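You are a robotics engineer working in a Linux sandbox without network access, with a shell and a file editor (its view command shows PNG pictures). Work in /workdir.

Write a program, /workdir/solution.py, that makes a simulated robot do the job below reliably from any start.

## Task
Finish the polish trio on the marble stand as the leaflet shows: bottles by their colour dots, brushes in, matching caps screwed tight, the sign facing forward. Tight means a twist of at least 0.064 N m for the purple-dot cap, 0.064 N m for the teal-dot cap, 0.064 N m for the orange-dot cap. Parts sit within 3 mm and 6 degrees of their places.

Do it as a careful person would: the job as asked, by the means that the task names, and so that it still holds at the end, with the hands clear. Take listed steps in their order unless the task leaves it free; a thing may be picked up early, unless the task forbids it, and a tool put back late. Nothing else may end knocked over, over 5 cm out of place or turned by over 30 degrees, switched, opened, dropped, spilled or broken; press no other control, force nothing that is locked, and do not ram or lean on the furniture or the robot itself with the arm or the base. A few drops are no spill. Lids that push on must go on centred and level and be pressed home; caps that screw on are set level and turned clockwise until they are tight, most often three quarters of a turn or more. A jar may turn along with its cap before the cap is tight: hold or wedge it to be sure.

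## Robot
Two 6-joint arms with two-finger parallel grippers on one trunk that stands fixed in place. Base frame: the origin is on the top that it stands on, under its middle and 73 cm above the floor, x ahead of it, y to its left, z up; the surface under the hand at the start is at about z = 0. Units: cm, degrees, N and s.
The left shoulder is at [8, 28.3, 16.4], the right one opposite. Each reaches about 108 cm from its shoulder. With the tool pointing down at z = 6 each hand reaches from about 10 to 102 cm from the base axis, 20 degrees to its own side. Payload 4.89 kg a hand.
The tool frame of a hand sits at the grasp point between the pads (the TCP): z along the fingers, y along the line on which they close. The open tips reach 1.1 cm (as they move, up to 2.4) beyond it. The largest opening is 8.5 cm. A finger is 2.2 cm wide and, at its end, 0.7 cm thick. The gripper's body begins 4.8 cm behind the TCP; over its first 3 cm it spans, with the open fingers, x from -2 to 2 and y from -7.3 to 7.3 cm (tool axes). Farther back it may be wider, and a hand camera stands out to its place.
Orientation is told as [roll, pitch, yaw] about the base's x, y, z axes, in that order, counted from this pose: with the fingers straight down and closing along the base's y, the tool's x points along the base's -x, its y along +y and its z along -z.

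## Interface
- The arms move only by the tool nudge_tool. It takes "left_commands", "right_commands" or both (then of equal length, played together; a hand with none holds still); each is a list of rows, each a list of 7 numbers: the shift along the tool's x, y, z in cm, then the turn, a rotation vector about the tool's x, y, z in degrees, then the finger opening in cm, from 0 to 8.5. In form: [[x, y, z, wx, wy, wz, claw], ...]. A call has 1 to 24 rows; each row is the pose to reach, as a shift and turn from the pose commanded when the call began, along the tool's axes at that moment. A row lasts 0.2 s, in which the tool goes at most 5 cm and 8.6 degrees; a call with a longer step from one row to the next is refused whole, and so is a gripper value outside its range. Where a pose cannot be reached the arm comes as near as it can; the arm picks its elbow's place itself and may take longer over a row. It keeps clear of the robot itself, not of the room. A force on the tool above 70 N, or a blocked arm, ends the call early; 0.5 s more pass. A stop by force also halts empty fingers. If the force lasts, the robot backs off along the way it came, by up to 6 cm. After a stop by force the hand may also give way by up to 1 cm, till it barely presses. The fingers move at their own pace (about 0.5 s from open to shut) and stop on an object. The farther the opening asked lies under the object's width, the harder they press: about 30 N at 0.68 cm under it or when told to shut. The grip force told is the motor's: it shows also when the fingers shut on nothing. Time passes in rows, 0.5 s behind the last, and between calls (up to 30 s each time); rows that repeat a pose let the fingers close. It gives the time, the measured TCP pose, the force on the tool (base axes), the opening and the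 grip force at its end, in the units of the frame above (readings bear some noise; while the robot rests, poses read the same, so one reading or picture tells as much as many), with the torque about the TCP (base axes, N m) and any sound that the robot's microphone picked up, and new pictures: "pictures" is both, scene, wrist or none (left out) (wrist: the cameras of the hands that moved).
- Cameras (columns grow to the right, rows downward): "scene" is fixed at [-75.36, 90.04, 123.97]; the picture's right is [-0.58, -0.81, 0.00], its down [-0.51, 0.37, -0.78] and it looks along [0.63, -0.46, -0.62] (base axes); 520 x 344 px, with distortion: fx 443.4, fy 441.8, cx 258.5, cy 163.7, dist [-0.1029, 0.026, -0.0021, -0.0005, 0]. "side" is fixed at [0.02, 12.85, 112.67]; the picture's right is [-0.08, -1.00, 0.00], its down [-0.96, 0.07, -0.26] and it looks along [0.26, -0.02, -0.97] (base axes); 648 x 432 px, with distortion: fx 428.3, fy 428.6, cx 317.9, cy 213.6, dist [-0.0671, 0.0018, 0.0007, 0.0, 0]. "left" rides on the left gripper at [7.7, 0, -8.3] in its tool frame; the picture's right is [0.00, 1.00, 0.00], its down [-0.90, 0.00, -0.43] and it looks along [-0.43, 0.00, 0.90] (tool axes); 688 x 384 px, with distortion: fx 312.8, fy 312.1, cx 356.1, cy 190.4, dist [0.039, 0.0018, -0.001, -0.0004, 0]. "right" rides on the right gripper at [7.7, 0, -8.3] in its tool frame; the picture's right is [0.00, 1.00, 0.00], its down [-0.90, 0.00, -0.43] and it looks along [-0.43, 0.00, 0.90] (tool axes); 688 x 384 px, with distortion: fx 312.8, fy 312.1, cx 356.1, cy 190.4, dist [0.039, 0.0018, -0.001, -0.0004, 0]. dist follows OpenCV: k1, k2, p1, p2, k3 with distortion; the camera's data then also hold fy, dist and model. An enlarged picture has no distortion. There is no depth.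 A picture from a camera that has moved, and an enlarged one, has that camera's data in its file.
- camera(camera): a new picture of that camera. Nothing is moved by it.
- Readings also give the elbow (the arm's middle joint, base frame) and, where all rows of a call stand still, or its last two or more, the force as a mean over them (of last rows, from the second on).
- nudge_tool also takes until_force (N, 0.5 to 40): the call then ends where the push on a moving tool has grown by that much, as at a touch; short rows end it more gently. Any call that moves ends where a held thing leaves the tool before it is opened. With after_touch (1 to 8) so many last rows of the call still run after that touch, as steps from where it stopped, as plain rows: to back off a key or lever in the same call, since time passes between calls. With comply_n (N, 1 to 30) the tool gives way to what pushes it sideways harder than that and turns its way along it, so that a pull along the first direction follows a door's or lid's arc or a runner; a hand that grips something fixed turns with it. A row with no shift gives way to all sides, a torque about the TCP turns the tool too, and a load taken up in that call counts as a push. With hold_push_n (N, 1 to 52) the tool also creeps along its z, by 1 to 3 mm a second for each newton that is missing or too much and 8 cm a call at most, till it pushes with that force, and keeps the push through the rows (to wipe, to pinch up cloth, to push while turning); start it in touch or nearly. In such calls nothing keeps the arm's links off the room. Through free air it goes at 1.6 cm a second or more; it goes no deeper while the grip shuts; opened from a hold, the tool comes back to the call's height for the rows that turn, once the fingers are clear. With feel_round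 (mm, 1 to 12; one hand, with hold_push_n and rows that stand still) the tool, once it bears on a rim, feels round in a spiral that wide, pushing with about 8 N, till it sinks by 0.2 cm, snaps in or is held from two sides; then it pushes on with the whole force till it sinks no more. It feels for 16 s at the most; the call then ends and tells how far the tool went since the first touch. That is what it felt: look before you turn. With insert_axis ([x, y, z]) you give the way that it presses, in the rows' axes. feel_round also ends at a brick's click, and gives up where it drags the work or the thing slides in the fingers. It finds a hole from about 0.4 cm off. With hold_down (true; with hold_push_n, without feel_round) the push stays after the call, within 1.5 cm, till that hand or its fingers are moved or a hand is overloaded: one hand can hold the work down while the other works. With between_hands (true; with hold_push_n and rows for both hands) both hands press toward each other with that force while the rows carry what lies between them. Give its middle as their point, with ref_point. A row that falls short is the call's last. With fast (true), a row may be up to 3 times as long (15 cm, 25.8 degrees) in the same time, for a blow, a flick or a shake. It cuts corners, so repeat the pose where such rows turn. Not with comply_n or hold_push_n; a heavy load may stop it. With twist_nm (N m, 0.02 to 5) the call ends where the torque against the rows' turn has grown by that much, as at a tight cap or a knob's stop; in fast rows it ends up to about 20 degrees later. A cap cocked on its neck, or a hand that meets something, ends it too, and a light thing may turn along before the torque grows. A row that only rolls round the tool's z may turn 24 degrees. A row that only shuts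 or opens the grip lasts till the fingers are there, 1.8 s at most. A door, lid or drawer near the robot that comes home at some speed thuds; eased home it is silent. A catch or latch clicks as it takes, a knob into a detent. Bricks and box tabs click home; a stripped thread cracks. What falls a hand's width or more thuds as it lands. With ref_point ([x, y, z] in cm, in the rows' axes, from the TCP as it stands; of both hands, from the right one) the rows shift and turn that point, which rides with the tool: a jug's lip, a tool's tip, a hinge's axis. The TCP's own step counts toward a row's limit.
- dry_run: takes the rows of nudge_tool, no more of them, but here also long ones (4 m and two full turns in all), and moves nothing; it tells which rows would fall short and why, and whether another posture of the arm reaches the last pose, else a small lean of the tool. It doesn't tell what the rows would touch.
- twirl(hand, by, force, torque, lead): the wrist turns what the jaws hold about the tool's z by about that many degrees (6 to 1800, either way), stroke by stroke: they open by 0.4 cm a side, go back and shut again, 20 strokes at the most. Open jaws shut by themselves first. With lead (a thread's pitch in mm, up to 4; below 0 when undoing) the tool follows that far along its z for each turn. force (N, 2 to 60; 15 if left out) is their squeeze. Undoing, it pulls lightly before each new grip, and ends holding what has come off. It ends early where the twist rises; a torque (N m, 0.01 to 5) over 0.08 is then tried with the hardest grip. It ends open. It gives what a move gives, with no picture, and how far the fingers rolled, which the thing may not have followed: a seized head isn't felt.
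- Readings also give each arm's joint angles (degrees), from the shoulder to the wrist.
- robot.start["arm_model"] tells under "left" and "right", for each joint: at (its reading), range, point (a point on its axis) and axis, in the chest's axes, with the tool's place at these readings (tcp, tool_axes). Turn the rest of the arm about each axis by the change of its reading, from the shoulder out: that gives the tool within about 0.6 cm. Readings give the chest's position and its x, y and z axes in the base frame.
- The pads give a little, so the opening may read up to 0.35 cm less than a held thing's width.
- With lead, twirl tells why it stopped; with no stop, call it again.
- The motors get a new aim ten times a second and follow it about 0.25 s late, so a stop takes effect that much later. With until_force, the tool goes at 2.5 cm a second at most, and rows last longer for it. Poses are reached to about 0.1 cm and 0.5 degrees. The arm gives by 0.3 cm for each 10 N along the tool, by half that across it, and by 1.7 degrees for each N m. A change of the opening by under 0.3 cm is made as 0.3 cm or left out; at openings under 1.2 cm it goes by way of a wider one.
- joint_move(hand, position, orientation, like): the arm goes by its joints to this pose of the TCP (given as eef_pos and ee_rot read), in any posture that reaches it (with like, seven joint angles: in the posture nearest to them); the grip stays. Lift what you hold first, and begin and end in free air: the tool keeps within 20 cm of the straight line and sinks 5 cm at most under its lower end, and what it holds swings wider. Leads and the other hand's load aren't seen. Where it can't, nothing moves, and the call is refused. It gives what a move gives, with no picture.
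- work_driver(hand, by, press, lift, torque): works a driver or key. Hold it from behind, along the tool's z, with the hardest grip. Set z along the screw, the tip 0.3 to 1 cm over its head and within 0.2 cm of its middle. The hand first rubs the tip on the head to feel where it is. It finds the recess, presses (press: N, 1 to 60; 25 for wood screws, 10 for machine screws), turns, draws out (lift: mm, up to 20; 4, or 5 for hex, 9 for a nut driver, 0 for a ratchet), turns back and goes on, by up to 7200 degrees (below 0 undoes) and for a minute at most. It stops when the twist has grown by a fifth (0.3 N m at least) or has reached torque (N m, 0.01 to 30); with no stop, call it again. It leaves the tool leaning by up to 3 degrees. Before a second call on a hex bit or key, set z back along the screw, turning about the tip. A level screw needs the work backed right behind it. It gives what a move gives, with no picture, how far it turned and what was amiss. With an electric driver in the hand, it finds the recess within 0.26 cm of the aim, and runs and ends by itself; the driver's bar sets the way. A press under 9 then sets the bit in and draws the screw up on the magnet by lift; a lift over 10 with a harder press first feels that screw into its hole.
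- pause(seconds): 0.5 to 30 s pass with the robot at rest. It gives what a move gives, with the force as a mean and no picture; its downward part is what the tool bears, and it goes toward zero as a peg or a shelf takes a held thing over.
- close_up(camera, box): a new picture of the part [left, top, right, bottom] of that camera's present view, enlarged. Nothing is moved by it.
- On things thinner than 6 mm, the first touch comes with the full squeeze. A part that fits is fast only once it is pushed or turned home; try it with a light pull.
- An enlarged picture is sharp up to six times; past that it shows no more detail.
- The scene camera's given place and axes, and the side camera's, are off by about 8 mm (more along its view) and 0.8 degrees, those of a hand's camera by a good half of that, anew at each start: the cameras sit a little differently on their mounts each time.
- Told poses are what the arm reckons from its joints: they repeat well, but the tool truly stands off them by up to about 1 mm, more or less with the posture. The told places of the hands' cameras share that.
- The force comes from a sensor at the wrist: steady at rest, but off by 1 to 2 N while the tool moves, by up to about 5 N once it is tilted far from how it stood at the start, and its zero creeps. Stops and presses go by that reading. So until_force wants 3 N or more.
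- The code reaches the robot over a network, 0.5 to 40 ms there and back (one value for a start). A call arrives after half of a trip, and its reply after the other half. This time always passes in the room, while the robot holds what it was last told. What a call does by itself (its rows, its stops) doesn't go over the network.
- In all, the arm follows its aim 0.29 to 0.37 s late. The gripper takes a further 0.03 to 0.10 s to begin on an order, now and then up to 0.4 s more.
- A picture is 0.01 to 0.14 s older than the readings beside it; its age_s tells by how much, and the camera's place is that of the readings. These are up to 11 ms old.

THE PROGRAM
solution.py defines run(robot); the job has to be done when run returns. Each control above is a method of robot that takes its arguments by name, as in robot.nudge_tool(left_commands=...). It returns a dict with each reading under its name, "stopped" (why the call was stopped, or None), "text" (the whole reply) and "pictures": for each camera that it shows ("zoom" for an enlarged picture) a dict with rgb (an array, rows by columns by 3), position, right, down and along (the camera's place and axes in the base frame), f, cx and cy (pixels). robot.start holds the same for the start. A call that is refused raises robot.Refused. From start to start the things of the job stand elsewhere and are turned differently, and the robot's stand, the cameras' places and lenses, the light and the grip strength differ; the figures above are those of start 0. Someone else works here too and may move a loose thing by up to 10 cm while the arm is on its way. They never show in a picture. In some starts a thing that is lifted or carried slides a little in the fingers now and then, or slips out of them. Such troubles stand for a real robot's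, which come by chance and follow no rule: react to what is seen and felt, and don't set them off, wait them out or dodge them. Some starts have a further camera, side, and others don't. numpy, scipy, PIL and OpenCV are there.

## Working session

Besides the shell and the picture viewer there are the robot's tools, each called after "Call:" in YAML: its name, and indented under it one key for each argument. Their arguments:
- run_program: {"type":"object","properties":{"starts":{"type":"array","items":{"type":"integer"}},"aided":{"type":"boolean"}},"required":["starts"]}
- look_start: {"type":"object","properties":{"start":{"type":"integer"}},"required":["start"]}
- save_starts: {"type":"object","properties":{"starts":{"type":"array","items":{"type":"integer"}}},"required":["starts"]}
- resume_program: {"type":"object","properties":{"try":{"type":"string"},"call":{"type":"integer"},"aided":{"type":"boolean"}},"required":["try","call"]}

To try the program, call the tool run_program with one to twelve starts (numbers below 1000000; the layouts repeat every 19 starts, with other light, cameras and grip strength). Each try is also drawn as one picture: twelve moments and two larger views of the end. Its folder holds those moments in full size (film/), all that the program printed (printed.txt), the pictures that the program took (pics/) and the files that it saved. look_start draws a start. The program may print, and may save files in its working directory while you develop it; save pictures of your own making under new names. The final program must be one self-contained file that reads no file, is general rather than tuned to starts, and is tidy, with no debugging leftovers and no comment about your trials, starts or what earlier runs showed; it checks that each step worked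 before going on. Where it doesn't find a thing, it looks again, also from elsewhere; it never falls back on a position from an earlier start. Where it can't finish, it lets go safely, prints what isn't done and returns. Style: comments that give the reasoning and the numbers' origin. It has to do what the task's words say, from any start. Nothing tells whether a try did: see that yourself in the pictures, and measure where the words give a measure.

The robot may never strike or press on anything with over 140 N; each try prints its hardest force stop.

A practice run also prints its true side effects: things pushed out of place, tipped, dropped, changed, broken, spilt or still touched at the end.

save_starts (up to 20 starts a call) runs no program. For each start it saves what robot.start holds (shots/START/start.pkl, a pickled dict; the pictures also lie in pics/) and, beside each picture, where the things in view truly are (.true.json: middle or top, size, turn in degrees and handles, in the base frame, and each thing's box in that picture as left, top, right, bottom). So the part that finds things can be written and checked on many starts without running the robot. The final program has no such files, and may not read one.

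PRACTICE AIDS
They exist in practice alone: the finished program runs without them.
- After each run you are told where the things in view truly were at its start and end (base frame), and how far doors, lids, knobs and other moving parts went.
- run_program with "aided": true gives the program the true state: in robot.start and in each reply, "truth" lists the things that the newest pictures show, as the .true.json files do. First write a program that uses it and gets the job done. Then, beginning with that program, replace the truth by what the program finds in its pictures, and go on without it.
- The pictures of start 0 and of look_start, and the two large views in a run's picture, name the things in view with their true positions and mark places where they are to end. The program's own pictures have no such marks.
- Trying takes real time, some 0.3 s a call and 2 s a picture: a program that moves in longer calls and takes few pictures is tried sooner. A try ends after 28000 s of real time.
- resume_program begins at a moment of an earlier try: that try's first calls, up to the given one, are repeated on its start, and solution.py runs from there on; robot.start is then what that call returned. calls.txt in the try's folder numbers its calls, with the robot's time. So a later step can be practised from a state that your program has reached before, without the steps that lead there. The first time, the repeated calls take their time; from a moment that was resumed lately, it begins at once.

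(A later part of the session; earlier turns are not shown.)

```bash
cd /workdir; sed -n 1000,1480p solution.py
```

```text
        """Whether it stands in a hole or on a bottle, rather than loose on the table or a board."""
        return tilt(self.at) < 10 and (self.kind in (BRUSH, SIGN) or self.at[2, 3] > 1)

    @property
    def points(self):
        """All over its box, in its own frame."""
        half = self.kind.half
        return grid(*[np.linspace(-h, h, int(h / 0.8) + 2) for h in half]) + Z * half[2]

    def load(self, grasp):
        """Balls round the part, in the frame of a tool that has this pose on it."""
        return balls(placed(np.linalg.inv(grasp), self.points), LOAD_SLACK)

    def guesses(self, views, floor):
        """Poses to start a fit from: as expected, standing there, and in all sorts of attitudes
        round the spot nearby at which most of the pictures show the part's surface."""
        if self.kind is SIGN:  # it leans either way in its slot, or not at all
            upright = pose(self.at[:3, 3], turn(Z, heading(self.at[:3, 0])))
            return [self.at, *upright @ pose(axes=turn(Y, [0, -4.5, 4.5]))]
        if self.kind is BRUSH:
            return list(shifted(self.at, grid(*[[0, -0.35, 0.35]] * 2, [0])))
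        offsets = grid(*[np.arange(-8, 9) * 0.3] * 3).reshape(17, 17 * 17, 3)
        votes = vote(views, self.pieces[0].layer, self.middle + offsets).reshape(17, 17, 17)
        spot = self.middle + offsets.reshape(-1, 3)[ndimage.gaussian_filter(votes, 2).argmax()]
        standing = turn(Z, [0, 30, 60] if self.kind is BOTTLE else [0])
        fallen = turn(Z, np.arange(0, 360, 30))[:, None] @ turn(Y, [45, 90])
        axes = np.concatenate([standing, fallen.reshape(-1, 3, 3), turn(Y, [180])])
        return [self.at, *pose(np.r_[self.middle[:2], floor], standing),
                *pose(spot, axes) @ pose(-Z * self.kind.half[2])]

    def fit(self, views, floor):
        """Takes the pose from close views. Returns how well the outlines match."""
        # A brush in a hole hangs straight from its flange; the short plug would not tell a tilt.
        hanging = self.kind is BRUSH and tilt(self.at) < 1
        at = best_fit(views, self.pieces, self.guesses(views, floor),
                      LEVEL_MOTION if hanging else ANY_MOTION)
        if self.kind is CAP:
            at = refine(views, self.pieces, self.read_cap(views, at), FINE[2:])
        # A tilt of up to 4 degrees is noise, and so is a greater one that matches hardly better
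        # than none. Only the tall sign's tilt is measured to half a degree.
        if tilt(at) < 20 and self.kind is not SIGN:
            top = placed(at, 2 * Z[None] * self.kind.half)[0]
            upright = pose(top - 2 * Z * self.kind.half, turn(Z, heading(at[:3, 0])))
            upright = refine(views, self.pieces, upright, FINE, LEVEL_MOTION)
            loss = match(views, self.pieces, at) - match(views, self.pieces, upright)
            at = upright if tilt(at) < 4 or loss < 0.03 else at
        if self.kind.step == ROUND:  # a round part's y axis is taken to be level
            side = unit(np.cross(Z, at[:3, 2]) + 1e-3 * Y)
            side = unit(side - (side @ at[:3, 2]) * at[:3, 2])
            at = pose(at[:3, 3], np.stack([np.cross(side, at[:3, 2]), side, at[:3, 2]], 1))
        self.at = at
        return min(match(views, self.pieces, at), match(views, self.pieces[:1], at))

    def read_cap(self, views, at):
        """The cap's pose with the right end up; notes the dot's colour if it shows. An end that
        is seen and has no colour is the open one."""
        ends, marks = [at, at @ pose(2 * Z * CAP.half, turn(X, 180))], []
        for end in ends:
            dot = placed(end, rings((3.66, 0.3, 2), (3.66, 0.55, 2)))
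            facing = [view for view in views
                      if unit(view.camera[:3, 3] - dot[0]) @ end[:3, 2] > 0.3]
            paints = [max([0] + [vote([view] * 2, colour, dot).mean() for view in facing])
                      for colour in COLOURS]
            if max(paints) > 0.2:
                self.colour = COLOURS[np.argmax(paints)]
                return end
            marks.append(len(facing))
        return ends[np.argmin(marks)]

    def stays(self, view):
        """Whether one more picture shows the part where it is believed to be. It is taken from
        where the hand happens to be, the sign edge on, so less of a match is asked."""
        across_sight = np.vstack([view.camera[:3, :2], np.zeros((3, 2))])
        seen = refine([view], self.pieces, self.at, FINE, across_sight)
        return (gap(seen, self.at)[0] < 0.25
                and match([view], self.pieces, seen) > 0.7 * self.kind.least_match)


# ---------------------------------------------------------------------------------------------
# Planning: one grasp that is free both where the part is and where it is to go. Scores only rank
# what is possible; their weights make a few millimetres of room worth a like share of pad contact.
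# ---------------------------------------------------------------------------------------------
# Where a part may go: for each hand a stack of level frames, and a merit for each frame; the
# attitudes that the part may have in them; and entry, bare and lean as for a Kind.
Goal = namedtuple("Goal", "name frames merits attitudes entry bare lean")
Plan = namedtuple("Plan", "score goal hand grasp width opening sidestep target")
MAX_LEAN = 61  # further over, the gripper's body meets the table
FINGER_MARGIN = 0.12  # parts and fixtures are measured to about 1 mm
APPROACH, RETREAT = 7.0, 6.0  # along the fingers: more than they overlap any part
RELEASE_GAP = 0.5  # between each pad and a part that has been let go
SKIM = 0.3  # how far a part is raised for a sidestep
SIDE_GAPS = np.array([0, 0.35, 0.6, 1.0])  # between a pad and the part on the way in
# Where the middle of the contact surface may lie, across the pad and behind its tip.
PAD_OFFSETS = grid(np.arange(-6, 7) * 0.2, [0], -np.arange(-4, 14) * 0.15)


def lift_height(part, at, entry):
    """How far to raise a part from a pose: out of any hole, and above all loose things."""
    lowest = placed(at, part.points)[:, 2].min()
    return max(entry + 0.5, LOOSE_HEIGHT - lowest) + TRAVEL_MARGIN + LOAD_SLACK


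def way_out(room, part):
    """The level sidestep, made SKIM cm up, after which a part can be lifted freely. One that
    lies under the rack's bar would hook the rack; one that sits in a hole has to go straight."""
    if part.slotted:
        return np.zeros(3)
    points = placed(part.at, part.points)

    def space(offsets):
        return room.space(points + offsets[..., None, :], [part])

    ways = turn(Z, np.arange(0, 360, 22.5))[:, :, 0]
    sidesteps = np.vstack([np.zeros(3), *np.multiply.outer([0.5, 1, 1.5, 2, 3], ways)])
    sliding = space(sidesteps[:, None] * np.linspace(0.2, 1, 5)[:, None] + SKIM * Z)
    rubs = (sliding < np.minimum(space(np.zeros(3)), FINGER_MARGIN) - 0.05).any((1, 2))
    rising = space(sidesteps[:, None] + np.outer(np.arange(0.5, 9), Z)).min((1, 2))
    length = np.linalg.norm(sidesteps, axis=1)
    return sidesteps[np.argmax(np.minimum(rising, 0.3) - 0.06 * length - 99 * rubs * length)]


def best_grasp(room, part, grip, axes, attitude, bare):
    """For given tool axes, the best place of the pads on the part: score, the tool's pose in the
    part's frame, and the opening to come in with. None if the fingers have no room."""
    middle, tip = grip.contact.mean(0), tip_reach(grip.width)
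    on_pad = (grip.contact - middle) @ axes + PAD_OFFSETS[:, None]
    share = ((np.abs(on_pad[..., 0]) < 1.0) & (on_pad[..., 2] < -0.05)
             & (on_pad[..., 2] > -3.6)).mean(1)
    grasps = pose(middle - (PAD_OFFSETS + tip * Z) @ axes.T, axes)
    fingers = np.concatenate(finger_bulk(grip.width))
    # At the goal the fingers stay above the table, or above the rim of what the part goes into.
    headroom = (carried(attitude @ grasps, fingers) @ [0, 0, 1, -1]).min(1) - bare
    good = (share > 0.25) & (headroom > FINGER_MARGIN)
    if not good.any():
        return None
    share, grasps, headroom = share[good], grasps[good], headroom[good]
    jaws = np.array([carried(part.at @ grasps, np.concatenate(finger_bulk(grip.width + 2 * side)))
                     for side in SIDE_GAPS])
    free = np.minimum.accumulate(room.ball_gap(jaws, [part]))[1:]
    score = (2 * np.minimum(share, 0.55) + 0.3 * share - 0.15 * np.abs(PAD_OFFSETS[good, 0])
             + 1.5 * np.minimum(free, 0.4) + np.minimum(headroom, 0.4)
             + np.minimum(ball_gap(jaws[1:], ARM_FEET) - SURE_SELF_MARGIN, 0)
             + 0.4 * SIDE_GAPS[1:, None] - 99 * (free < FINGER_MARGIN))
    side, best = np.unravel_index(score.argmax(), score.shape)
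    if score[side, best] < 0:
        return None
    return score[side, best], grasps[best], grip.width + 2 * SIDE_GAPS[side + 1]


def complete(rig, part, plan, attitude):
    """Checks a plan's grasp for the whole arm and chooses its target. None if there is none."""
    goal, hand, grasp, width = plan.goal, plan.hand, plan.grasp, plan.width

    def free(tools, opening):
        return rig.clearance(hand, inverse(hand, tools), opening, skip=[part])

    def risk(tools):
        """That the robot halts short of its own body."""
        to_self = rig.gaps(hand, inverse(hand, tools), plan.opening)[1]
        return 0.6 * np.maximum(SURE_SELF_MARGIN - to_self, 0)

    pick, height = part.at @ grasp, lift_height(part, part.at, part.kind.entry)
    lifted = shifted(pick, plan.sidestep + np.outer(np.linspace(SKIM, height, 5), Z))
    least = min(free(backed(pick, np.linspace(0, APPROACH, 6)), plan.opening).min(),
                free(lifted, width).min())
    if least < FINGER_MARGIN:
        return None
    start = inverse(hand, lifted[-1])[0]
    targets, score = goal.frames[hand] @ attitude, goal.merits.copy()
    tools = targets @ grasp
    hovers = shifted(tools, Z * lift_height(part, targets[0], goal.entry))
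    for poses, opening in ((tools, width + 2 * RELEASE_GAP), (hovers, width),
                           (backed(tools, RETREAT), width + 2 * RELEASE_GAP)):
        alive = np.flatnonzero(score > -9)
        room = free(poses[alive], opening)
        score[alive] += np.where(room > FINGER_MARGIN, 0.3 * np.minimum(room, 1.5), -99)
    score[alive] -= risk(tools[alive]) + risk(pick)
    ends = inverse(hand, hovers)
    # Short ways are best, and a wrist with room to roll both ways.
    score -= np.nan_to_num(np.abs(ends - start).max(1) / 400
                           + np.maximum(np.abs(ends[:, 5]) - 90, 0) / 100)
    for best in np.argsort(-score)[:3]:
        if score[best] > -9 and rig.route(hand, start, ends[best], width, part.load(grasp),
                                          [part]) is not None:
            return plan._replace(score=plan.score + score[best] + min(least, 0.5),
                                 target=targets[best])
    return None


def find_plan(rig, part, goal, hands):
    """The best way to bring a part to a goal, or None. It shuns what has failed before."""
    if not (goal.merits > -9).any():
        return None
    options, sidestep = [], way_out(rig.room, part)
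    for grip in part.kind.grips:
        for axes in grip.axes[lean(part.at[:3, :3] @ grip.axes) < MAX_LEAN]:
            attitude = goal.attitudes[lean(goal.attitudes[:, :3, :3] @ axes).argmin()]
            leans = np.array([lean(at[:3, :3] @ axes) for at in (part.at, attitude)])
            found = leans[1] < goal.lean and best_grasp(rig.room, part, grip, axes, attitude,
                                                        goal.bare)
            if found:
                # Jaws that close on a slope shove the part along the table.
                slope = abs((part.at[:3, :3] @ axes)[2, 1])
                tried = sum(np.exp(-(cm / 6) ** 2 - (degrees / 30) ** 2) for cm, degrees in (
                    gap(part.at @ found[1], tool) for _, tool in part.failures))
                score = found[0] - leans.sum() / 120 - slope - 0.8 * tried
                options.append((Plan(score, goal, None, found[1], grip.width, found[2], sidestep,
                                     None), attitude))
    # An arm reckons a little wrong, so the one that measured the part fits it best.
    favour = {hand: 0.5 * (hand == part.hand) - 0.3 * sum(hand == used for used, _ in part.failures)
              for hand in hands}
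    plans = []
    for option, attitude in sorted(options, key=lambda pair: -pair[0].score):
        plans += filter(None, [
            complete(rig, part, option._replace(hand=hand, score=option.score + favour[hand]),
                     attitude) for hand in hands])
        if len(plans) >= 8 and any(plan.hand == part.hand for plan in plans) or len(plans) >= 16:
            break
    return max(plans, key=lambda plan: plan.score, default=None)


def free_places(room, stand, part):
    """Level spots on the table and the boards with room all round for a part (2.6 cm) and the
    fingers (3.5 cm), those near the stand first."""
    spots = grid(np.arange(10, stand[0, 3] + 8, 2.0), np.arange(-30, 31, 2.0), [0])
    ring = rings((0, 2.6, 2))[::5]
    floors = np.array([[room.support(point) for point in spot + ring] for spot in spots])
    spots[:, 2] = floors[:, 0]
    space = room.space(spots + Z, [part, "rack board", "sign board"])
    score = np.minimum(space, 7) - np.linalg.norm(spots - stand[:3, 3], axis=1) / 10
    score[(np.ptp(floors, axis=1) > 0) | (spots[:, 2] > 1) | (space < 3.5)] = -99
    chosen = []
    while len(chosen) < 10 and score.max() > -99:
        chosen.append(spots[score.argmax()])
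        score[np.linalg.norm(spots - chosen[-1], axis=1) < 4.5] = -99
    return np.reshape(chosen, (-1, 3))


def resting_goal(rig, stand, part, aim):
    """A free place on which to stand a part up or lay it down, for a new grasp."""
    kind, turns = part.kind, turn(Z, np.arange(0, 360, 30))
    frames = pose(free_places(rig.room, stand, part)[:, None], turns).reshape(-1, 4, 4)
    merits = -0.03 * (np.arange(len(frames)) // len(turns))
    attitudes = pose()[None]
    if aim == "lay down":
        attitudes = (pose(Z * kind.half[0], turn(Y, 90) @ turn(Z, np.arange(0, 360, kind.step)))
                     @ pose(-Z * kind.half[2]))
        # Its top then points along the frame's x. To stand it up next, a hand has to come in
        # slanting from that side, with its camera underneath.
        tools = frames @ pose([2, 0, 3.5], turn(Y, 33) @ turn(Z, 180) @ TOOL_DOWN)
        room = np.max([np.min([rig.clearance(hand, inverse(hand, backed(tools, cm)), 5, skip=[part])
                               for cm in (0, APPROACH)], 0) for hand in SIDE], 0)
        merits += np.where(room > 0.5, np.minimum(room, 1), -99)
    return Goal(aim, dict.fromkeys(SIDE, frames), merits, attitudes, 0, 0, MAX_LEAN)


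# ---------------------------------------------------------------------------------------------
# Looking: where to hold the camera, and what is known of the table.
# ---------------------------------------------------------------------------------------------
AIM = 19.0  # degrees from the fingers: what is looked at shows a little above their tips
CLOSE = 21.0  # cm: about 15 pixels of the camera to a cm, and the fingers stay 10 cm up
# Wide views for the left hand (mirrored for the right): x, y, slant, azimuth, from 46 cm.
SURVEY = [(27, 22, -6, 0), (27, 2, -6, 0), (13, 4, 4, -80), (20, -15, 14, -90)]


def viewpoints(target, distance, slant, azimuth):
    """Tool poses from which the camera sees the target, slant degrees from straight above."""
    axes = turn(Z, azimuth) @ turn(Y, AIM - np.asarray(slant, float)) @ TOOL_DOWN
    ahead = np.multiply.outer(distance, turn(Y, -AIM) @ Z) + CAMERA_PLACE
    return pose(target - (axes @ ahead[..., None])[..., 0], axes)


class Scout:
    """Takes the pictures, and keeps the room's model and the list of parts up to date."""

    def __init__(self, rig):
        self.rig, self.room = rig, rig.room
        self.eyes = {hand: Eye() for hand in SIDE}
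        self.stands = {}  # the stand's pose as each arm reckons it
        self.dots = None  # their colours, from the robot's right to its left
        self.rack = self.holder = None  # the poses of their boards
        self.parts = []
        self.missed = []  # tall parts that were not seen again, and may be there all the same

    def note(self, part):
        if part not in self.parts:
            self.parts.append(part)
        self.room.boxes[part] = part.box

    def forget(self, part):
        self.parts = [other for other in self.parts if other is not part]
        self.missed = [other for other in self.missed if other is not part]
        self.room.boxes.pop(part, None)

    def known(self, kind):
        return [part for part in self.parts if part.kind is kind]

    def picture(self, hand, target=None, size=None, skip=()):
        """A whole picture, or an enlarged one that is size cm wide at the target."""
        rig, tool = self.rig, self.rig.tool(hand)
        if target is None:
            view = View(rig.call("camera", camera=hand)["pictures"][hand], self.eyes[hand])
        else:
            lens = rig.robot.start["pictures"][hand]
            frame = np.array(lens["rgb"].shape[1::-1])
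            camera = tool @ pose(CAMERA_PLACE, turn(Y, -CAMERA_SLANT) @ turn(Z, 90))
            local = (target - camera[:3, 3]) @ camera[:3, :3]
            half = frame / 2 * np.clip(size * lens["f"] / local[2] / frame[0], 1 / 6, 1)
            middle = np.clip([lens["cx"], lens["cy"]] + lens["f"] * local[:2] / local[2],
                             half, frame - half)
            box = np.r_[middle - half, middle + half].round().astype(int).tolist()
            view = View(rig.call("close_up", camera=hand, box=box)["pictures"]["zoom"],
                        self.eyes[hand])
            view.boxes = self.room.near(target, 9, skip)
        links = np.concatenate([forward(hand, rig.joints(hand))[1][0],
                                arm_bulk(OTHER[hand], rig.joints(OTHER[hand]), OPEN)])
        view.cover_robot(tool, rig.width(hand), links)
        return view

    def close_view(self, hand, part):
        return self.picture(hand, part.middle, 27 if part.kind is SIGN else 15, [part])

    def vantage(self, hand, target, distances, slants, skip):
        """The tool poses from which a hand's camera has a clear view of the target, their joint
        angles, and the directions from the target to the camera."""
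        tools = viewpoints(target, *grid(distances, slants, np.arange(0, 360, 15)).T)
        joints = inverse(hand, tools)
        cameras = placed(tools, CAMERA_PLACE[None])[:, 0]
        sight = np.linspace(target + 2.5 * unit(cameras - target), cameras, 20, axis=1)
        robot = np.concatenate([MAST] + [forward(arm, PARK_JOINTS)[1][0, :5] for arm in SIDE])
        good = ((self.rig.clearance(hand, joints, self.rig.width(hand)) > TRAVEL_MARGIN)
                & (self.room.distance(sight, skip, table=False).min(1) > 0.7)
                & (ball_gap(balls(sight, 1.5), robot) > 0))
        return tools[good], joints[good], unit(cameras - target)[good]

    def go(self, hand, tool):
        """Whether the hand got there. If not, another view will do."""
        try:
            self.rig.travel(hand, tool)
        except Setback:
            return False
        return True

    def look(self, hand, target, size, count, distances=(CLOSE,), slants=(19, 32, 45), skip=(),
             facing=None, earlier=()):
        """Up to count pictures of the target from directions that differ from each other and
        from those of earlier views; with facing, only from that side."""
        tools, joints, ways = self.vantage(hand, target, distances, slants, skip)
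        left = np.ones(len(tools), bool) if facing is None else ways @ facing > 0.4
        views = []
        while len(views) < count and left.any():
            taken = [unit(view.camera[:3, 3] - target) for view in [*earlier, *views]]
            apart = np.degrees(np.arccos(np.minimum(ways @ np.reshape(taken, (-1, 3)).T, 1)))
            score = (apart.min(1, initial=45) - 8 * ways[:, 2]
                     - np.abs(joints - self.rig.joints(hand)).max(1) / 12)
            best = np.where(left, score, -np.inf).argmax()
            left[best] = False
            if self.go(hand, tools[best]):
                views.append(self.picture(hand, target, size, skip))
        return views

    def best_hand(self, target, skip=()):
        """The hand with the most vantage points; changing hands takes time."""
        return max(SIDE, key=lambda hand: (1.3 if hand == self.rig.active else 1) * len(
            self.vantage(hand, target, [CLOSE], [19, 32, 45], skip)[0]))

    def survey(self, jitter):
        """Wide views of all of the table, from both hands. They are varied by jitter (cm and
        degrees), and by more where the arm would have no room."""
        views, spread = [], np.linspace(jitter, 8, 60)[:, None]
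        for hand in sorted(SIDE, key=lambda hand: hand != self.rig.active):
            for view in SURVEY:
                x, y, slant, azimuth = (view + spread * self.rig.random.normal(size=(60, 4))).T
                tools = viewpoints(np.c_[x, y * SIDE[hand], 0 * x], 46, slant, azimuth * SIDE[hand])
                free = self.rig.clearance(hand, inverse(hand, tools), OPEN) > TRAVEL_MARGIN
                if free.any() and self.go(hand, tools[free][0]):
                    views.append(self.picture(hand))
        if not views:
            raise Setback("neither hand gets above the table")
        return views

    def find_stand(self, views):
        """Finds the stand in wide views. The first time, both cameras are calibrated on it."""
        for eye in self.eyes.values():
            eye.balance([view for view in views if view.eye is eye] or views)
        found = [dots for dots in map(find_dots, views) if dots]
        agreed = [sum(gap(dots[2], other[2])[0] < 2.5 for other in found) for dots in found]
        if max(agreed, default=0) < 2:
            raise Setback("the stand was not seen")
        self.dots, _, rough = found[np.argmax(agreed)]
        if self.stands:
            self.shift_stand(self.stands["left"], rough)
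            self.follow_stand(self.rig.active)
        else:
            self.room.furnish(rough)
            hands = sorted(SIDE, key=lambda hand: hand != self.rig.active)
            self.stands = {hand: self.measure_stand(hand, rough) for hand in hands}
            self.room.furnish(self.stands["left"])

    def sightings(self, hand, stand, size, distances, slants):
        """Yields views of the dots, size cm wide, with the dots' pixels."""
        views = []
        for distance in distances:
            for view in self.look(hand, placed(stand, DOTS)[1], size, 1, [distance], slants,
                                  ["unseen"], earlier=views):
                views.append(view)
                dots = find_dots(view)
                if dots and dots[0] == self.dots and gap(dots[2], stand)[0] < size / 4:
                    yield view, dots[1]

    def measure_stand(self, hand, rough):
        """Calibrates a hand's camera on five views or more, till the misfit is within the arm's own
        error. Returns the stand's pose as that arm reckons it."""
        seen, stand = [], None
        for sighting in self.sightings(hand, rough, 25, (25, 25, 25, 34, 25, 34, 25, 30, 28, 32),
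                                       (0, 19, 32, 45)):
            seen.append(sighting)
            if len(seen) >= 5:
                stand, misfit = calibrate(self.eyes[hand], seen)
                if misfit < 0.06:
                    break
        if stand is None:
            raise Setback(f"the {hand} camera could not be calibrated")
        return stand

    def follow_stand(self, hand):
        """The stand is loose, and putting a part in may drag it by a millimetre or two. It is
        looked at from straight above, where the bottles hide no dot. A move under the 0.6 mm that
        calibration leaves is taken for noise."""
        before = self.stands[hand]
        for view, pixels in self.sightings(hand, before, 50, (25, 29, 33), [0]):
            places = view.on_level(pixels, before[2, 3] + DOTS[0, 2])
            moved = np.linalg.norm(places - placed(before, DOTS), axis=1).max()
            if moved > 0.06:
                self.shift_stand(before, stand_under(places))
            if moved > 1:
                raise Lost("the stand has been moved")
            return

    def shift_stand(self, before, now):
        """What is on the stand has moved with it."""
        move = shifted(now, Z * (before - now)[2, 3]) @ np.linalg.inv(before)
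        for part in self.parts:
            if box_distance(np.r_[part.middle[:2], 1], before, STAND_HALF) < 0:
                part.at = move @ part.at
                self.note(part)
        self.stands = {hand: move @ stand for hand, stand in self.stands.items()}
        self.room.put_stand(self.stands["left"])

    def find_fixtures(self, views):
        """The rack and the holder. At first their brushes and sign tell them apart."""
        ends = [board @ pose(axes=turn(Z, end)) for board in find_boards(views) for end in (0, 180)]
        if len(ends) < 4:
            raise Setback("the boards were not seen")
        if self.rack is None:
            self.rack = max(ends, key=lambda end: rack_evidence(views, end))
            self.holder, sign = max(
                ((end, sign) for end in ends if gap(end, self.rack)[0] > 1
                 for sign in sign_homes(end)), key=lambda pair: sign_evidence(views, pair[1]))
            for kind, at in [(SIGN, sign), *((BRUSH, at) for at in brush_homes(self.rack))]:
                self.note(Part(kind, None, at))
        else:
            self.rack, self.holder = (min(ends, key=lambda end: np.dot(gap(end, old), [1, 0.1]))
                                      for old in (self.rack, self.holder))
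        self.room.boxes.pop("unseen", None)
        self.room.boxes.update({
            "rack board": (self.rack @ pose(Z * BOARD_HALF[2]), BOARD_HALF),
            "sign board": (self.holder @ pose(Z * BOARD_HALF[2]), BOARD_HALF),
            "rack": (self.rack @ pose([RACK_X, 0, RACK_HALF[2]]), RACK_HALF),
            "holder": (self.holder @ pose([HOLDER_X, 0, HOLDER_HALF[2]]), HOLDER_HALF)})

    def inspect(self, part, hand=None):
        """Measures a part from close by. If it is not seen, it is forgotten; but the arms keep
        clear of where a tall one was till all of its kind have been found."""
        tall = part in self.parts and part.middle[2] + part.kind.half[2] > LOOSE_HEIGHT + 1
        self.note(part)
        skip = [part, *self.missed]
        target = placed(part.at, part.kind.pieces[0].points).mean(0)
        hand = hand or self.best_hand(target, skip)
        if part.kind is SIGN:
            how = dict(size=27, distances=[28], slants=(32, 45), facing=-part.at[:3, 0])
```

```bash
cd /workdir; sed -n 1480,1951p solution.py
```

```text
            how = dict(size=27, distances=[28], slants=(32, 45), facing=-part.at[:3, 0])
        else:
            how = dict(size=15)
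        views, margin, seen = [], -1, part
        for count in (3, 1, 1):  # more views unless it is clearly there or clearly not
            views += self.look(hand, target, count=count, skip=skip, earlier=views, **how)
            if len(views) < 2:
                continue
            seen = copy.copy(part)
            margin = seen.fit(views, self.room.support(target)) - part.kind.least_match
            if margin < -0.15 or margin > 0.15 and (seen.colour or part.kind is not CAP):
                break
        if margin < 0 and part.tight:  # a cap that was felt to go tight can be nowhere else
            return True
        self.forget(part)
        if margin < 0 or any(np.linalg.norm(other.middle - seen.middle) < 0.7  # the same one
                             for other in self.known(part.kind)):
            if tall:
                self.missed.append(part)
                self.room.boxes[part] = part.box
            return False
        part.at, part.colour, part.hand = seen.at, seen.colour, hand
        self.note(part)
        for other in self.missed:
            if len(self.known(other.kind)) >= other.kind.count:
                self.forget(other)
        return True

    def capped(self, part):
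        """Whether a bottle or a brush is under a cap, which holds it in place and hides it."""
        return part.kind in (BOTTLE, BRUSH) and any(
            cap.at[2, 3] > CAP_TIGHT_Z - 1 and np.linalg.norm((cap.at - part.at)[:2, 3]) < 0.6
            for cap in self.parts + self.missed if cap.kind is CAP)

    def measure_turn(self, bottle):
        """Measures a bottle that can only have turned in its pocket."""
        hand = self.rig.active
        views = self.look(hand, bottle.middle, 15, 4, skip=[bottle])
        at = best_fit(views, bottle.pieces, bottle.at @ pose(axes=turn(Z, [0, -6, 6])),
                      LEVEL_MOTION)
        if len(views) < 2 or gap(at, bottle.at)[0] > 0.35:
            raise Setback(f"the {bottle} could not be measured")
        bottle.at, bottle.hand = at, hand
        self.note(bottle)

    def search(self, kind, views, homes=()):
        """Looks closely at the given poses and then at the likeliest ones in wide views, till all
        of a kind are known."""
        for colour in COLOURS if kind is BOTTLE else [None]:
            def missing():
                have = [part for part in self.known(kind) if colour in (None, part.colour)]
                return len(have) < (1 if colour else kind.count)

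            if missing():
                likely = likely_poses(views, kind, colour, self.stands["left"])
                likely = [at for at in likely  # not inside something else
                          if self.room.distance(placed(at, Z[None] * kind.half), (), False) > -0.3]
                for at in [*homes, *likely[:4 if colour else 6]]:
                    part = Part(kind, colour, at)
                    if missing() and not any(box_distance(part.middle, *other.box) < 0.4
                                             for other in self.known(kind)):
                        self.inspect(part)

    def map_clutter(self, views):
        """Whatever has a colour or is black, and is none of the known things, is in the way."""
        masks = [view.open.copy() for view in views]
        for view, mask in zip(views, masks):
            for at, half in self.room.boxes.values():
                if half.max() < 20:
                    view.cover(mask, corners(at, half, 0.25))
        points = MAP + 1.7 * Z
        taken = np.maximum(vote(views, "gaudy", points, masks), vote(views, "dark", points, masks))
        taken = ndimage.binary_closing(ndimage.binary_opening(taken > 0.5), iterations=3)
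        self.room.clutter = (ndimage.distance_transform_edt(~taken) - 0.5) * CELL


# ---------------------------------------------------------------------------------------------
# Handling: taking a part, putting it down, screwing a cap on.
# ---------------------------------------------------------------------------------------------
TOUCH = 5.0  # N: the force reading wanders by 1 to 2 N while the tool moves
# Rows in cm. A stop comes 0.35 s late and the arm gives 0.03 cm per N, so creeping ends a touch
# at about 11 N and the guarded pace at about 23 N.
CREEP, GUARDED = 0.1, 0.3
SQUEEZE = 0.7  # cm under the width: the full 30 N
LONGEST_SLIDE = 2.2  # cm: the pads overlap a part by about this much
TWIST = 0.12  # N m: about twice the 0.064 that is asked
PITCH = 2.0  # mm, of the caps' thread


class Handler:
    """Every move near a thing is guarded by force, and every grip is checked by its width."""

    def __init__(self, scout):
        self.scout, self.rig = scout, scout.rig

    def holds(self, hand, width):
        """Whether the fingers rest on something of that width; the pads give by up to 0.35 cm."""
        return -min(0.35, width / 2) < self.rig.width(hand) - width < 0.2

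    def check_hold(self, plan):
        if not self.holds(plan.hand, plan.width):
            raise Setback("it has slipped in the fingers or out of them")

    def let_go(self, hand, width):
        self.rig.fingers(hand, width + 2 * RELEASE_GAP)
        self.rig.load[hand] = EMPTY
        self.rig.line(hand, backed(self.rig.tool(hand), RETREAT), 1.0)

    def clasp(self, hand, tool, width, opening):
        """From APPROACH cm behind a tool pose: goes in and shuts the fingers on something of
        that width. Otherwise it comes out again."""
        rig = self.rig
        try:
            if rig.line(hand, tool, GUARDED, until_force=TOUCH):
                raise Setback("the fingers met something")
            rig.settle(hand, tool)
            rig.fingers(hand, width - SQUEEZE)
            if not self.holds(hand, width):
                raise Setback(f"the fingers shut to {rig.width(hand)} cm, not {width} cm")
        except Setback:
            rig.fingers(hand, max(opening, rig.width(hand)))
            rig.line(hand, backed(tool, APPROACH), 1.0)
            raise

    def pick(self, part, plan):
        """Takes a last look, as someone may have moved the part meanwhile; grips and lifts it."""
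        rig, hand, tool = self.rig, plan.hand, part.at @ plan.grasp
        rig.take_turn(hand)
        rig.fingers(hand, plan.opening)
        rig.travel(hand, backed(tool, APPROACH))
        if not part.stays(self.scout.close_view(hand, part)):
            raise Setback("it is no longer where it was")
        self.clasp(hand, tool, plan.width, plan.opening)
        self.scout.forget(part)
        rig.load[hand] = part.load(plan.grasp)
        if part.kind is CAP and part.at[2, 3] > CAP_TIGHT_Z - 1:
            self.unscrew(part, plan)
        start = rig.tool(hand)
        way = [SKIM * Z, SKIM * Z + plan.sidestep] if plan.sidestep.any() else []
        for shift in way + [plan.sidestep + Z * lift_height(part, part.at, part.kind.entry)]:
            stopped = rig.line(hand, shifted(start, shift), 0.5, until_force=4 * TOUCH)
            self.check_hold(plan)
            if stopped:
                raise Setback(f"lifting ended early: {stopped}")

    def lower(self, part, plan):
        """Carries the part over its target and down till it rests. Returns how far above the
        planned height the hand then is."""
        rig, hand, tool = self.rig, plan.hand, plan.target @ plan.grasp
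        rig.travel(hand, shifted(tool, Z * lift_height(part, plan.target, plan.goal.entry)))
        self.check_hold(plan)
        above = shifted(tool, Z * (plan.goal.entry + 0.8))
        if not rig.line(hand, above, GUARDED, until_force=TOUCH):
            rig.settle(hand, above)
            rig.line(hand, shifted(tool, -0.5 * Z), CREEP, until_force=TOUCH)
        self.check_hold(plan)
        high = rig.tool(hand)[2, 3] - tool[2, 3]
        if plan.goal.entry and high > 0.25:
            # The fits leave about 1 mm of play, so a part may catch on a rim and is then felt in.
            # One that is further in has slid in the fingers or rubs; feeling round with it would
            # drag the stand.
            if high > plan.goal.entry - 0.55 or part.kind is CAP:
                rig.play(hand, np.stack([rig.tool(hand)] * 3), hold_push_n=9, feel_round=3,
                         insert_axis=(-Z @ tool[:3, :3]).tolist())
            else:
                rig.line(hand, shifted(tool, -0.5 * Z), CREEP, until_force=1.5 * TOUCH)
        return rig.tool(hand)[2, 3] - tool[2, 3]

    def screw(self, cap, plan):
        """Turns a cap that has been set on till the twist rises. That takes about 540 degrees;
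        a cap that stops in the first half turn is cocked."""
        rig, hand, tool = self.rig, plan.hand, plan.target @ plan.grasp
        high = rig.tool(hand)[2, 3] - tool[2, 3]
        if high > 0.4:  # it has slid in the fingers: take it deeper again
            rig.fingers(hand, plan.width + 2 * RELEASE_GAP)
            rig.line(hand, shifted(rig.tool(hand), -high * Z), GUARDED, until_force=TOUCH)
        rolled, cap.squared = 0, False
        for _ in range(2):
            stopped = rig.act("twirl", hand=hand, by=720, force=20, torque=TWIST, lead=PITCH)
            rolled += rig.state["fingers rolled"]
            if stopped:
                cap.tight = "torque asked" in stopped and rolled > 180
                break
        if cap.tight:
            cap.at = shifted(cap.at, Z * (CAP_TIGHT_Z - CAP.seat[2]))

    def unscrew(self, cap, plan):
        """Frees a cap that went on badly, so that its bottle does not come up with it."""
        cap.tight = False
        self.rig.act("twirl", hand=plan.hand, by=-720, force=30, torque=2 * TWIST, lead=-PITCH)
        self.rig.fingers(plan.hand, plan.width - SQUEEZE)

    def put(self, part, plan):
        """The hand ends high if the part has slid in the fingers, but also if it stands on a rim.
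        So it is only let go where it has to be inside its hole, by 0.4 cm or more."""
        high = self.lower(part, plan)
        if high > min(LONGEST_SLIDE, plan.goal.entry - 0.4 if plan.goal.entry else np.inf):
            raise Setback(f"it came to rest {high:.1f} cm too high")
        part.at = plan.target
        if part.kind is CAP and plan.goal.name == "seat":
            self.screw(part, plan)
        self.let_go(plan.hand, plan.width)

    def put_back(self, part, plan):
        """After a setback: sets the part down where it came from, if it is still held."""
        rig, hand = self.rig, plan.hand
        try:
            self.check_hold(plan)
            rig.line(hand, shifted(rig.tool(hand), Z * max(0, 18 - rig.tool(hand)[2, 3])), 0.5,
                     until_force=4 * TOUCH)
            self.lower(part, plan._replace(
                target=shifted(part.at, plan.sidestep),
                goal=plan.goal._replace(entry=part.kind.entry if part.slotted else 0)))
        except Setback:
            if rig.width(hand) > rig.asked[hand] + 0.15:  # nothing is let go in mid-air
                rig.line(hand, shifted(rig.tool(hand), -rig.tool(hand)[2, 3] * Z), GUARDED,
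                         until_force=TOUCH)
        self.let_go(hand, max(plan.width, rig.width(hand)))

    def move(self, part, plan):
        """Afterwards the part's pose tells where to look for it, whatever has happened."""
        try:
            self.pick(part, plan)
            self.put(part, plan)
        except Setback:
            if len(self.rig.load[plan.hand]):
                self.put_back(part, plan)
            raise
        finally:
            self.scout.note(part)

    def adjust(self, part, tools, margin, degrees=0):
        """Takes a seated part with the freest of some tool poses, coming in with that margin (cm)
        on either side, turns it about the upright, and lets go."""
        rig, hand, width = self.rig, part.hand, part.kind.grips[0].width
        tool = tools[rig.clearance(hand, inverse(hand, backed(tools, APPROACH)), OPEN).argmax()]
        rig.take_turn(hand)
        rig.fingers(hand, width + 2 * margin)
        rig.travel(hand, backed(tool, APPROACH))
        self.clasp(hand, tool, width, width + 2 * margin)
        rig.line(hand, pose(tool[:3, 3], turn(Z, degrees) @ tool[:3, :3]))
        self.let_go(hand, width)

    def square(self, bottle, degrees):
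        """Turns a capped bottle in its pocket. It is held by its body, front and back, as turning
        it back by the cap could loosen that. The tips stay 1 cm above the pocket's rim."""
        tools = bottle.at @ pose(Z * (2.4 + tip_reach(BOTTLE.grips[0].width)), across(90, [0]))
        self.adjust(bottle, tools[np.abs(tools[:, 0, 1]) > 0.7], 0.8, degrees)

    def raise_sign(self, sign, seat):
        """Jaws that shut over the middle of the slot stand a leaning sign upright. They come in
        wider than the 1 cm by which its top leans, and stay 1 cm above the caps."""
        grip = SIGN.grips[0]
        self.adjust(sign, seat @ pose(Z * (9.0 + tip_reach(grip.width)), grip.axes), 1.3)


# ---------------------------------------------------------------------------------------------
# The job. Pockets are numbered -1, 0, 1 from the robot's right to its left.
# ---------------------------------------------------------------------------------------------
# A part needs three moves at the most: turned, stood up, put in. After four tries without
# progress what is known of the table is in doubt; after sixteen the job is given up.
DOUBT, PATIENCE = 4, 16
POCKETS = (0, -1, 1)


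class Job:
    """Decides what to do next from what was last seen."""

    def __init__(self, robot):
        self.room = Room()
        self.rig = Rig(robot, self.room)
        self.scout = Scout(self.rig)
        self.handler = Handler(self.scout)

    def seat(self, kind, pocket, hand="left"):
        return self.scout.stands[hand] @ pose(kind.seat + Y * DOT_PITCH * pocket)

    def belongs(self, part, pocket):
        return part.colour in (None, self.scout.dots[pocket + 1])

    def offset(self, part, pocket):
        """From where a part's middle belongs to where it was last seen, in the stand's axes."""
        seat = self.seat(part.kind, pocket, part.hand)
        sunk = CAP.seat[2] - CAP_TIGHT_Z if part.kind is CAP else 0
        return (part.middle - seat[:3, 3]) @ seat[:3, :3] - Z * (part.kind.half[2] - sunk)

    def sits(self, part, pocket):
        """Whether a part was last seen in its place. Pocket, neck and thread allow under 1 mm of
        play, and a part that is not home is off by several. The sign may lean in its slot."""
        if not (part.hand and self.belongs(part, pocket) and part.tight == (part.kind is CAP)):
            return False
        off = self.offset(part, pocket)
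        if part.kind is SIGN:
            return (np.all(np.abs(off) < [0.8, 0.3, 0.3])
                    and gap(part.at, self.seat(SIGN, pocket))[1] < 10)
        return np.hypot(*off[:2]) < 0.45 and -0.6 < off[2] < 0.3 and tilt(part.at) < 6

    def seated(self, kind, pocket):
        return next((part for part in self.scout.known(kind) if self.sits(part, pocket)), None)

    def empty(self, kind):
        return [pocket for pocket in POCKETS[:kind.count] if not self.seated(kind, pocket)]

    def play(self, pocket):
        """How far (cm, level) and by how many degrees a bottle stands off its pocket's middle."""
        bottle = self.seated(BOTTLE, pocket)
        seat = self.seat(BOTTLE, pocket, bottle.hand)
        return ((bottle.at - seat)[:3, 3] * [1, 1, 0],
                (heading(bottle.at[:3, 0]) - heading(seat[:3, 0]) + 45) % 90 - 45)

    def explore(self):
        """Finds everything. What is known already is checked, unless it is screwed shut."""
        scout, doubted = self.scout, list(self.scout.parts)
        for attempt in range(3):
            views = scout.survey(jitter=3 if attempt or doubted else 0)
            try:
                scout.find_stand(views)
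                scout.find_fixtures(views)
                break
            except Setback as why:
                print("Looking again:", why)
        if scout.rack is None:
            raise Setback("the stand or the boards were not found")
        self.room.clutter = NO_CLUTTER
        for part in sorted(doubted, key=lambda part: part.kind is not CAP):
            if not (part.tight or scout.capped(part)):
                scout.inspect(part)
        for kind, homes in ((SIGN, sign_homes(scout.holder)), (BOTTLE, []), (CAP, []),
                            (BRUSH, brush_homes(scout.rack))):
            seats = [self.seat(kind, pocket) for pocket in self.empty(kind)
                     if doubted and (kind is SIGN or self.seated(BOTTLE, pocket))]
            scout.search(kind, views, homes + seats)
        scout.map_clutter(views)

    def plan(self, part, pocket, aim, hands):
        """How to bring a part to its seat, or to a free place to stand or lie on; else None."""
        kind = part.kind
        if aim == "seat":
            off = self.play(pocket)[0] if kind in (BRUSH, CAP) else 0
            turns = pose(axes=turn(Z, np.arange(0, 360, kind.step)))
            frames = {hand: shifted(self.seat(kind, pocket, hand), off) @ turns for hand in SIDE}
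            goal = Goal(aim, frames, np.zeros(len(turns)), pose()[None], kind.entry, kind.bare,
                        kind.seat_lean)
        elif kind in (BOTTLE, CAP):
            goal = resting_goal(self.rig, self.scout.stands["left"], part, aim)
        else:
            return None
        for _ in range(5):
            plan = find_plan(self.rig, part, goal, hands)
            if not plan or aim != "lay down" or self.leads_on(part, pocket, plan.target):
                return plan
            goal.merits[gap(goal.frames[plan.hand], plan.target)[0] < sum(kind.half[1:])] = -99
        return None

    def leads_on(self, part, pocket, target):
        """Whether a part could be brought upright once it lies at the target."""
        at, part.at = part.at, target
        found = any(self.plan(part, pocket, aim, SIDE) for aim in ("stand up", "seat"))
        part.at = at
        return found

    def choose(self, kind):
        """The next move for a kind of part: a part, its pocket and a plan. Whatever can go
        straight to its seat goes first, which also makes room for the others."""
        loose = [part for part in self.scout.known(kind)
                 if not any(self.sits(part, pocket) for pocket in POCKETS)]
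        loose.sort(key=lambda part: len(part.failures))
        for aim, part in itertools.product(("seat", "stand up", "lay down"), loose):
            for pocket in [pocket for pocket in self.empty(kind) if self.belongs(part, pocket)]:
                seat = self.seat(kind, pocket)[:3, 3] + Z * kind.half[2]
                blocked = any(box_distance(seat, *other.box) < 1.5
                              for other in loose if other is not part)
                if aim == "seat" and (blocked or kind is CAP and part.colour is None):
                    continue
                plan = self.plan(part, pocket, aim, SIDE)
                if plan:
                    return part, pocket, plan
                if aim != "seat":  # the same for every pocket
                    break
        raise Lost(f"no {kind.name} is in reach")

    def advance(self, kind):
        """Makes one move, with a close look before it by the same arm and another after it."""
        part, pocket, plan = self.choose(kind)
        hand, aim = plan.hand, plan.goal.name
        if part.hand != hand and not self.scout.inspect(part, hand):
            raise Lost(f"the {part} is no longer where it was")
        if not self.belongs(part, pocket) or self.sits(part, pocket):
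            return
        if aim == "seat":
            self.scout.follow_stand(hand)
        plan = self.plan(part, pocket, aim, [hand])
        if not plan:
            return
        trouble, tool = None, part.at @ plan.grasp
        try:
            self.handler.move(part, plan)
        except Setback as why:
            trouble = why
        if not self.scout.inspect(part, hand):
            raise Lost(f"the {part} is gone: {trouble or 'it is not where it was put'}")
        if aim == "seat" and not self.sits(part, pocket):
            trouble = trouble or "it does not sit in its place"
        if trouble:
            part.failures.append((hand, tool))
            raise Setback(f"the {part}: {trouble}")

    def straighten(self, pocket):
        """Screwing turns a bottle by 5 to 8 degrees in its pocket, and the task allows 6. Its
        angle is measured to about 1 degree, and to 3 at worst."""
        bottle, cap = self.seated(BOTTLE, pocket), self.seated(CAP, pocket)
        self.scout.measure_turn(bottle)
        degrees = self.play(pocket)[1]
        cap.squared = abs(degrees) < 2
        if not cap.squared:
            self.handler.square(bottle, -degrees)

    def raise_sign(self):
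        """The slot lets the sign lean by 5 degrees, which puts its middle 5 mm off. It can stand
        on its edge, though."""
        sign = self.seated(SIGN, 0)
        self.scout.follow_stand(sign.hand)
        self.handler.raise_sign(sign, self.seat(SIGN, 0, sign.hand))
        if not self.scout.inspect(sign, sign.hand):
            raise Lost("the sign is gone")

    def open_steps(self):
        """What is left to do, in the leaflet's order: (in words, how to get on with it)."""
        names = {pocket: f"the {self.scout.dots[pocket + 1]} bottle" for pocket in POCKETS}
        steps = [(f"the {kind.name} for {names[pocket]}" if kind is not BOTTLE else names[pocket],
                  partial(self.advance, kind))
                 for kind in (BOTTLE, BRUSH, CAP) for pocket in self.empty(kind)]
        # The sign would be in the way of the fingers, so the bottles are straightened before it.
        for pocket in POCKETS:
            cap = self.seated(CAP, pocket)
            if not (cap and cap.squared):
                steps.append((f"straightening {names[pocket]}", partial(self.straighten, pocket)))
        sign = self.seated(SIGN, 0)
        if not sign:
            steps.append(("the sign", partial(self.advance, SIGN)))
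        if not sign or abs(self.offset(sign, 0)[0]) > 0.2:  # two thirds of the task's 3 mm
            steps.append(("standing the sign upright", self.raise_sign))
        return steps

    def work(self):
        self.rig.rise()
        self.explore()
        fewest, tries = len(self.open_steps()), 0
        while self.open_steps() and tries < PATIENCE:
            lost = False
            try:
                self.open_steps()[0][1]()
            except Setback as why:
                print("Trying again:", why)
                lost = isinstance(why, Lost)
            tries += 1
            if len(self.open_steps()) < fewest:
                fewest, tries = len(self.open_steps()), 0
            elif lost or tries % DOUBT == 0:
                self.explore()
                tries += 1


def run(robot):
    job = Job(robot)
    for stage in (job.work, job.rig.park):  # the hands are empty after every step
        try:
            stage()
        except Setback as why:
            print("Stopping:", why)
    undone = [words for words, _ in job.open_steps()] if job.scout.stands else ["the whole job"]
    print("Not done: " + "; ".join(undone) if undone else "The polish trio is finished.")
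```

```bash
cd /workdir; head -5 runs/025_start1023/calls.txt | cut -c1-300; wc -l runs/025_start10*/calls.txt; grep -n "twirl" runs/025_start1023/calls.txt | cut -c1-200; cat dev/build.sh; ls dev dev/src
```

```text
1 1.3 s nudge_tool
2 2.4 s nudge_tool
3 6.1 s nudge_tool
4 10.0 s nudge_tool
5 13.8 s nudge_tool
   712 runs/025_start1007/calls.txt
   605 runs/025_start1011/calls.txt
   559 runs/025_start1013/calls.txt
   817 runs/025_start1015/calls.txt
   861 runs/025_start1016/calls.txt
   507 runs/025_start1019/calls.txt
   630 runs/025_start1020/calls.txt
   609 runs/025_start1022/calls.txt
   695 runs/025_start1023/calls.txt
   700 runs/025_start1024/calls.txt
  6695 total
279:279 668.6 s twirl
355:355 890.7 s twirl
569:569 1362.1 s twirl
#!/bin/bash
# build.sh [debug|study]
cd /workdir/dev
cat src/*.py > ../solution.py
[ "$1" = study ] && echo "STUDY = 1" >> ../solution.py
[ -n "$1" ] && cat debug.py >> ../solution.py
python3 -c "exec(open('/workdir/solution.py').read())" && wc -l ../solution.py
dev:
a.png
b.png
base.py
bfit.pkl
build.sh
cal0.py
collect.py
data.py
debug.py
exp_head.py
fault.py
kin0.py
lib.py
m0.png
m1.png
m2.png
mm.py
mock.py
mont.py
plan_test.py
post.py
shape.py
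shape2.py
show.sh
src
src_v1
sub.py
sum.py
summ.py
t.py
t2.py
v1_clean.py

dev/src:
00_head.py
05_dims.py
10_geometry.py
20_arm.py
30_room.py
40_rig.py
50_view.py
55_stand.py
60_survey.py
65_fit.py
70_parts.py
75_plan.py
80_scout.py
85_handler.py
90_job.py
```

```bash
cd /workdir; for s in 1007 1011 1013 1015 1016 1019 1020 1022 1023 1024; do echo "== $s"; cat runs/025_start$s/printed.txt; echo; done
```

```text
== 1007
Trying again: the orange cap is gone: the fingers shut to 1.28 cm, not 1.96 cm
The polish trio is finished.

== 1011
The polish trio is finished.

== 1013
Trying again: the sign: it does not sit in its place
The polish trio is finished.

== 1015
Trying again: the purple cap: the arm fell short
Trying again: the teal cap is gone: the fingers shut to 1.28 cm, not 1.96 cm
The polish trio is finished.

== 1016
Trying again: the orange cap is gone: it is no longer where it was
The polish trio is finished.

== 1019
The polish trio is finished.

== 1020
Trying again: the purple cap: it is no longer where it was
Trying again: the purple cap: the arm fell short
The polish trio is finished.

== 1022
Trying again: the teal cap: nudge_tool was refused: row 1 steps farther than a row can; nothing moved
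The polish trio is finished.

== 1023
Trying again: the cap is gone: it is no longer where it was
The polish trio is finished.

== 1024
Trying again: the teal bottle is gone: it is no longer where it was
The polish trio is finished.
```

```bash
cd /workdir; cat dev/mm.py | head -30; ls runs/025_start1023/pics | grep png | awk -F_ '$1>=130 && $1<=280' | tr '\n' ' '
```

```text
import sys,cv2,numpy as np
# usage: mm.py out cols [r] files...   (r: rotate 180)
out=sys.argv[1]; cols=int(sys.argv[2]); fs=sys.argv[3:]
rot=fs[0]=='r'
if rot: fs=fs[1:]
ims=[]
for f in fs:
    im=cv2.imread(f)
    if rot: im=im[::-1,::-1].copy()
    c=np.zeros((384,688,3),np.uint8); s=min(384/im.shape[0],688/im.shape[1])
    if abs(s-1)>.02: im=cv2.resize(im,None,fx=s,fy=s,interpolation=cv2.INTER_AREA)
    im=im[:384,:688]; c[:im.shape[0],:im.shape[1]]=im
    cv2.putText(c,'/'.join(f.split('/')[-3::2]) if f.count('/')>2 else f,(4,14),0,.45,(0,255,255),1); ims.append(c)
while len(ims)%cols: ims.append(ims[0]*0)
cv2.imwrite(out,np.vstack([np.hstack(ims[i:i+cols]) for i in range(0,len(ims),cols)]))
134_zoom.png 136_zoom.png 138_zoom.png 141_zoom.png 144_zoom.png 164_zoom.png 166_zoom.png 168_zoom.png 170_zoom.png 174_zoom.png 188_zoom.png 190_zoom.png 192_zoom.png 197_zoom.png 199_zoom.png 201_zoom.png 203_zoom.png 207_zoom.png 227_zoom.png 229_zoom.png 231_zoom.png 233_zoom.png 235_zoom.png 238_zoom.png 240_zoom.png 243_zoom.png 261_zoom.png 263_zoom.png 265_zoom.png 267_zoom.png 269_zoom.png 272_zoom.png 274_zoom.png 276_zoom.png 279_zoom.png 
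```

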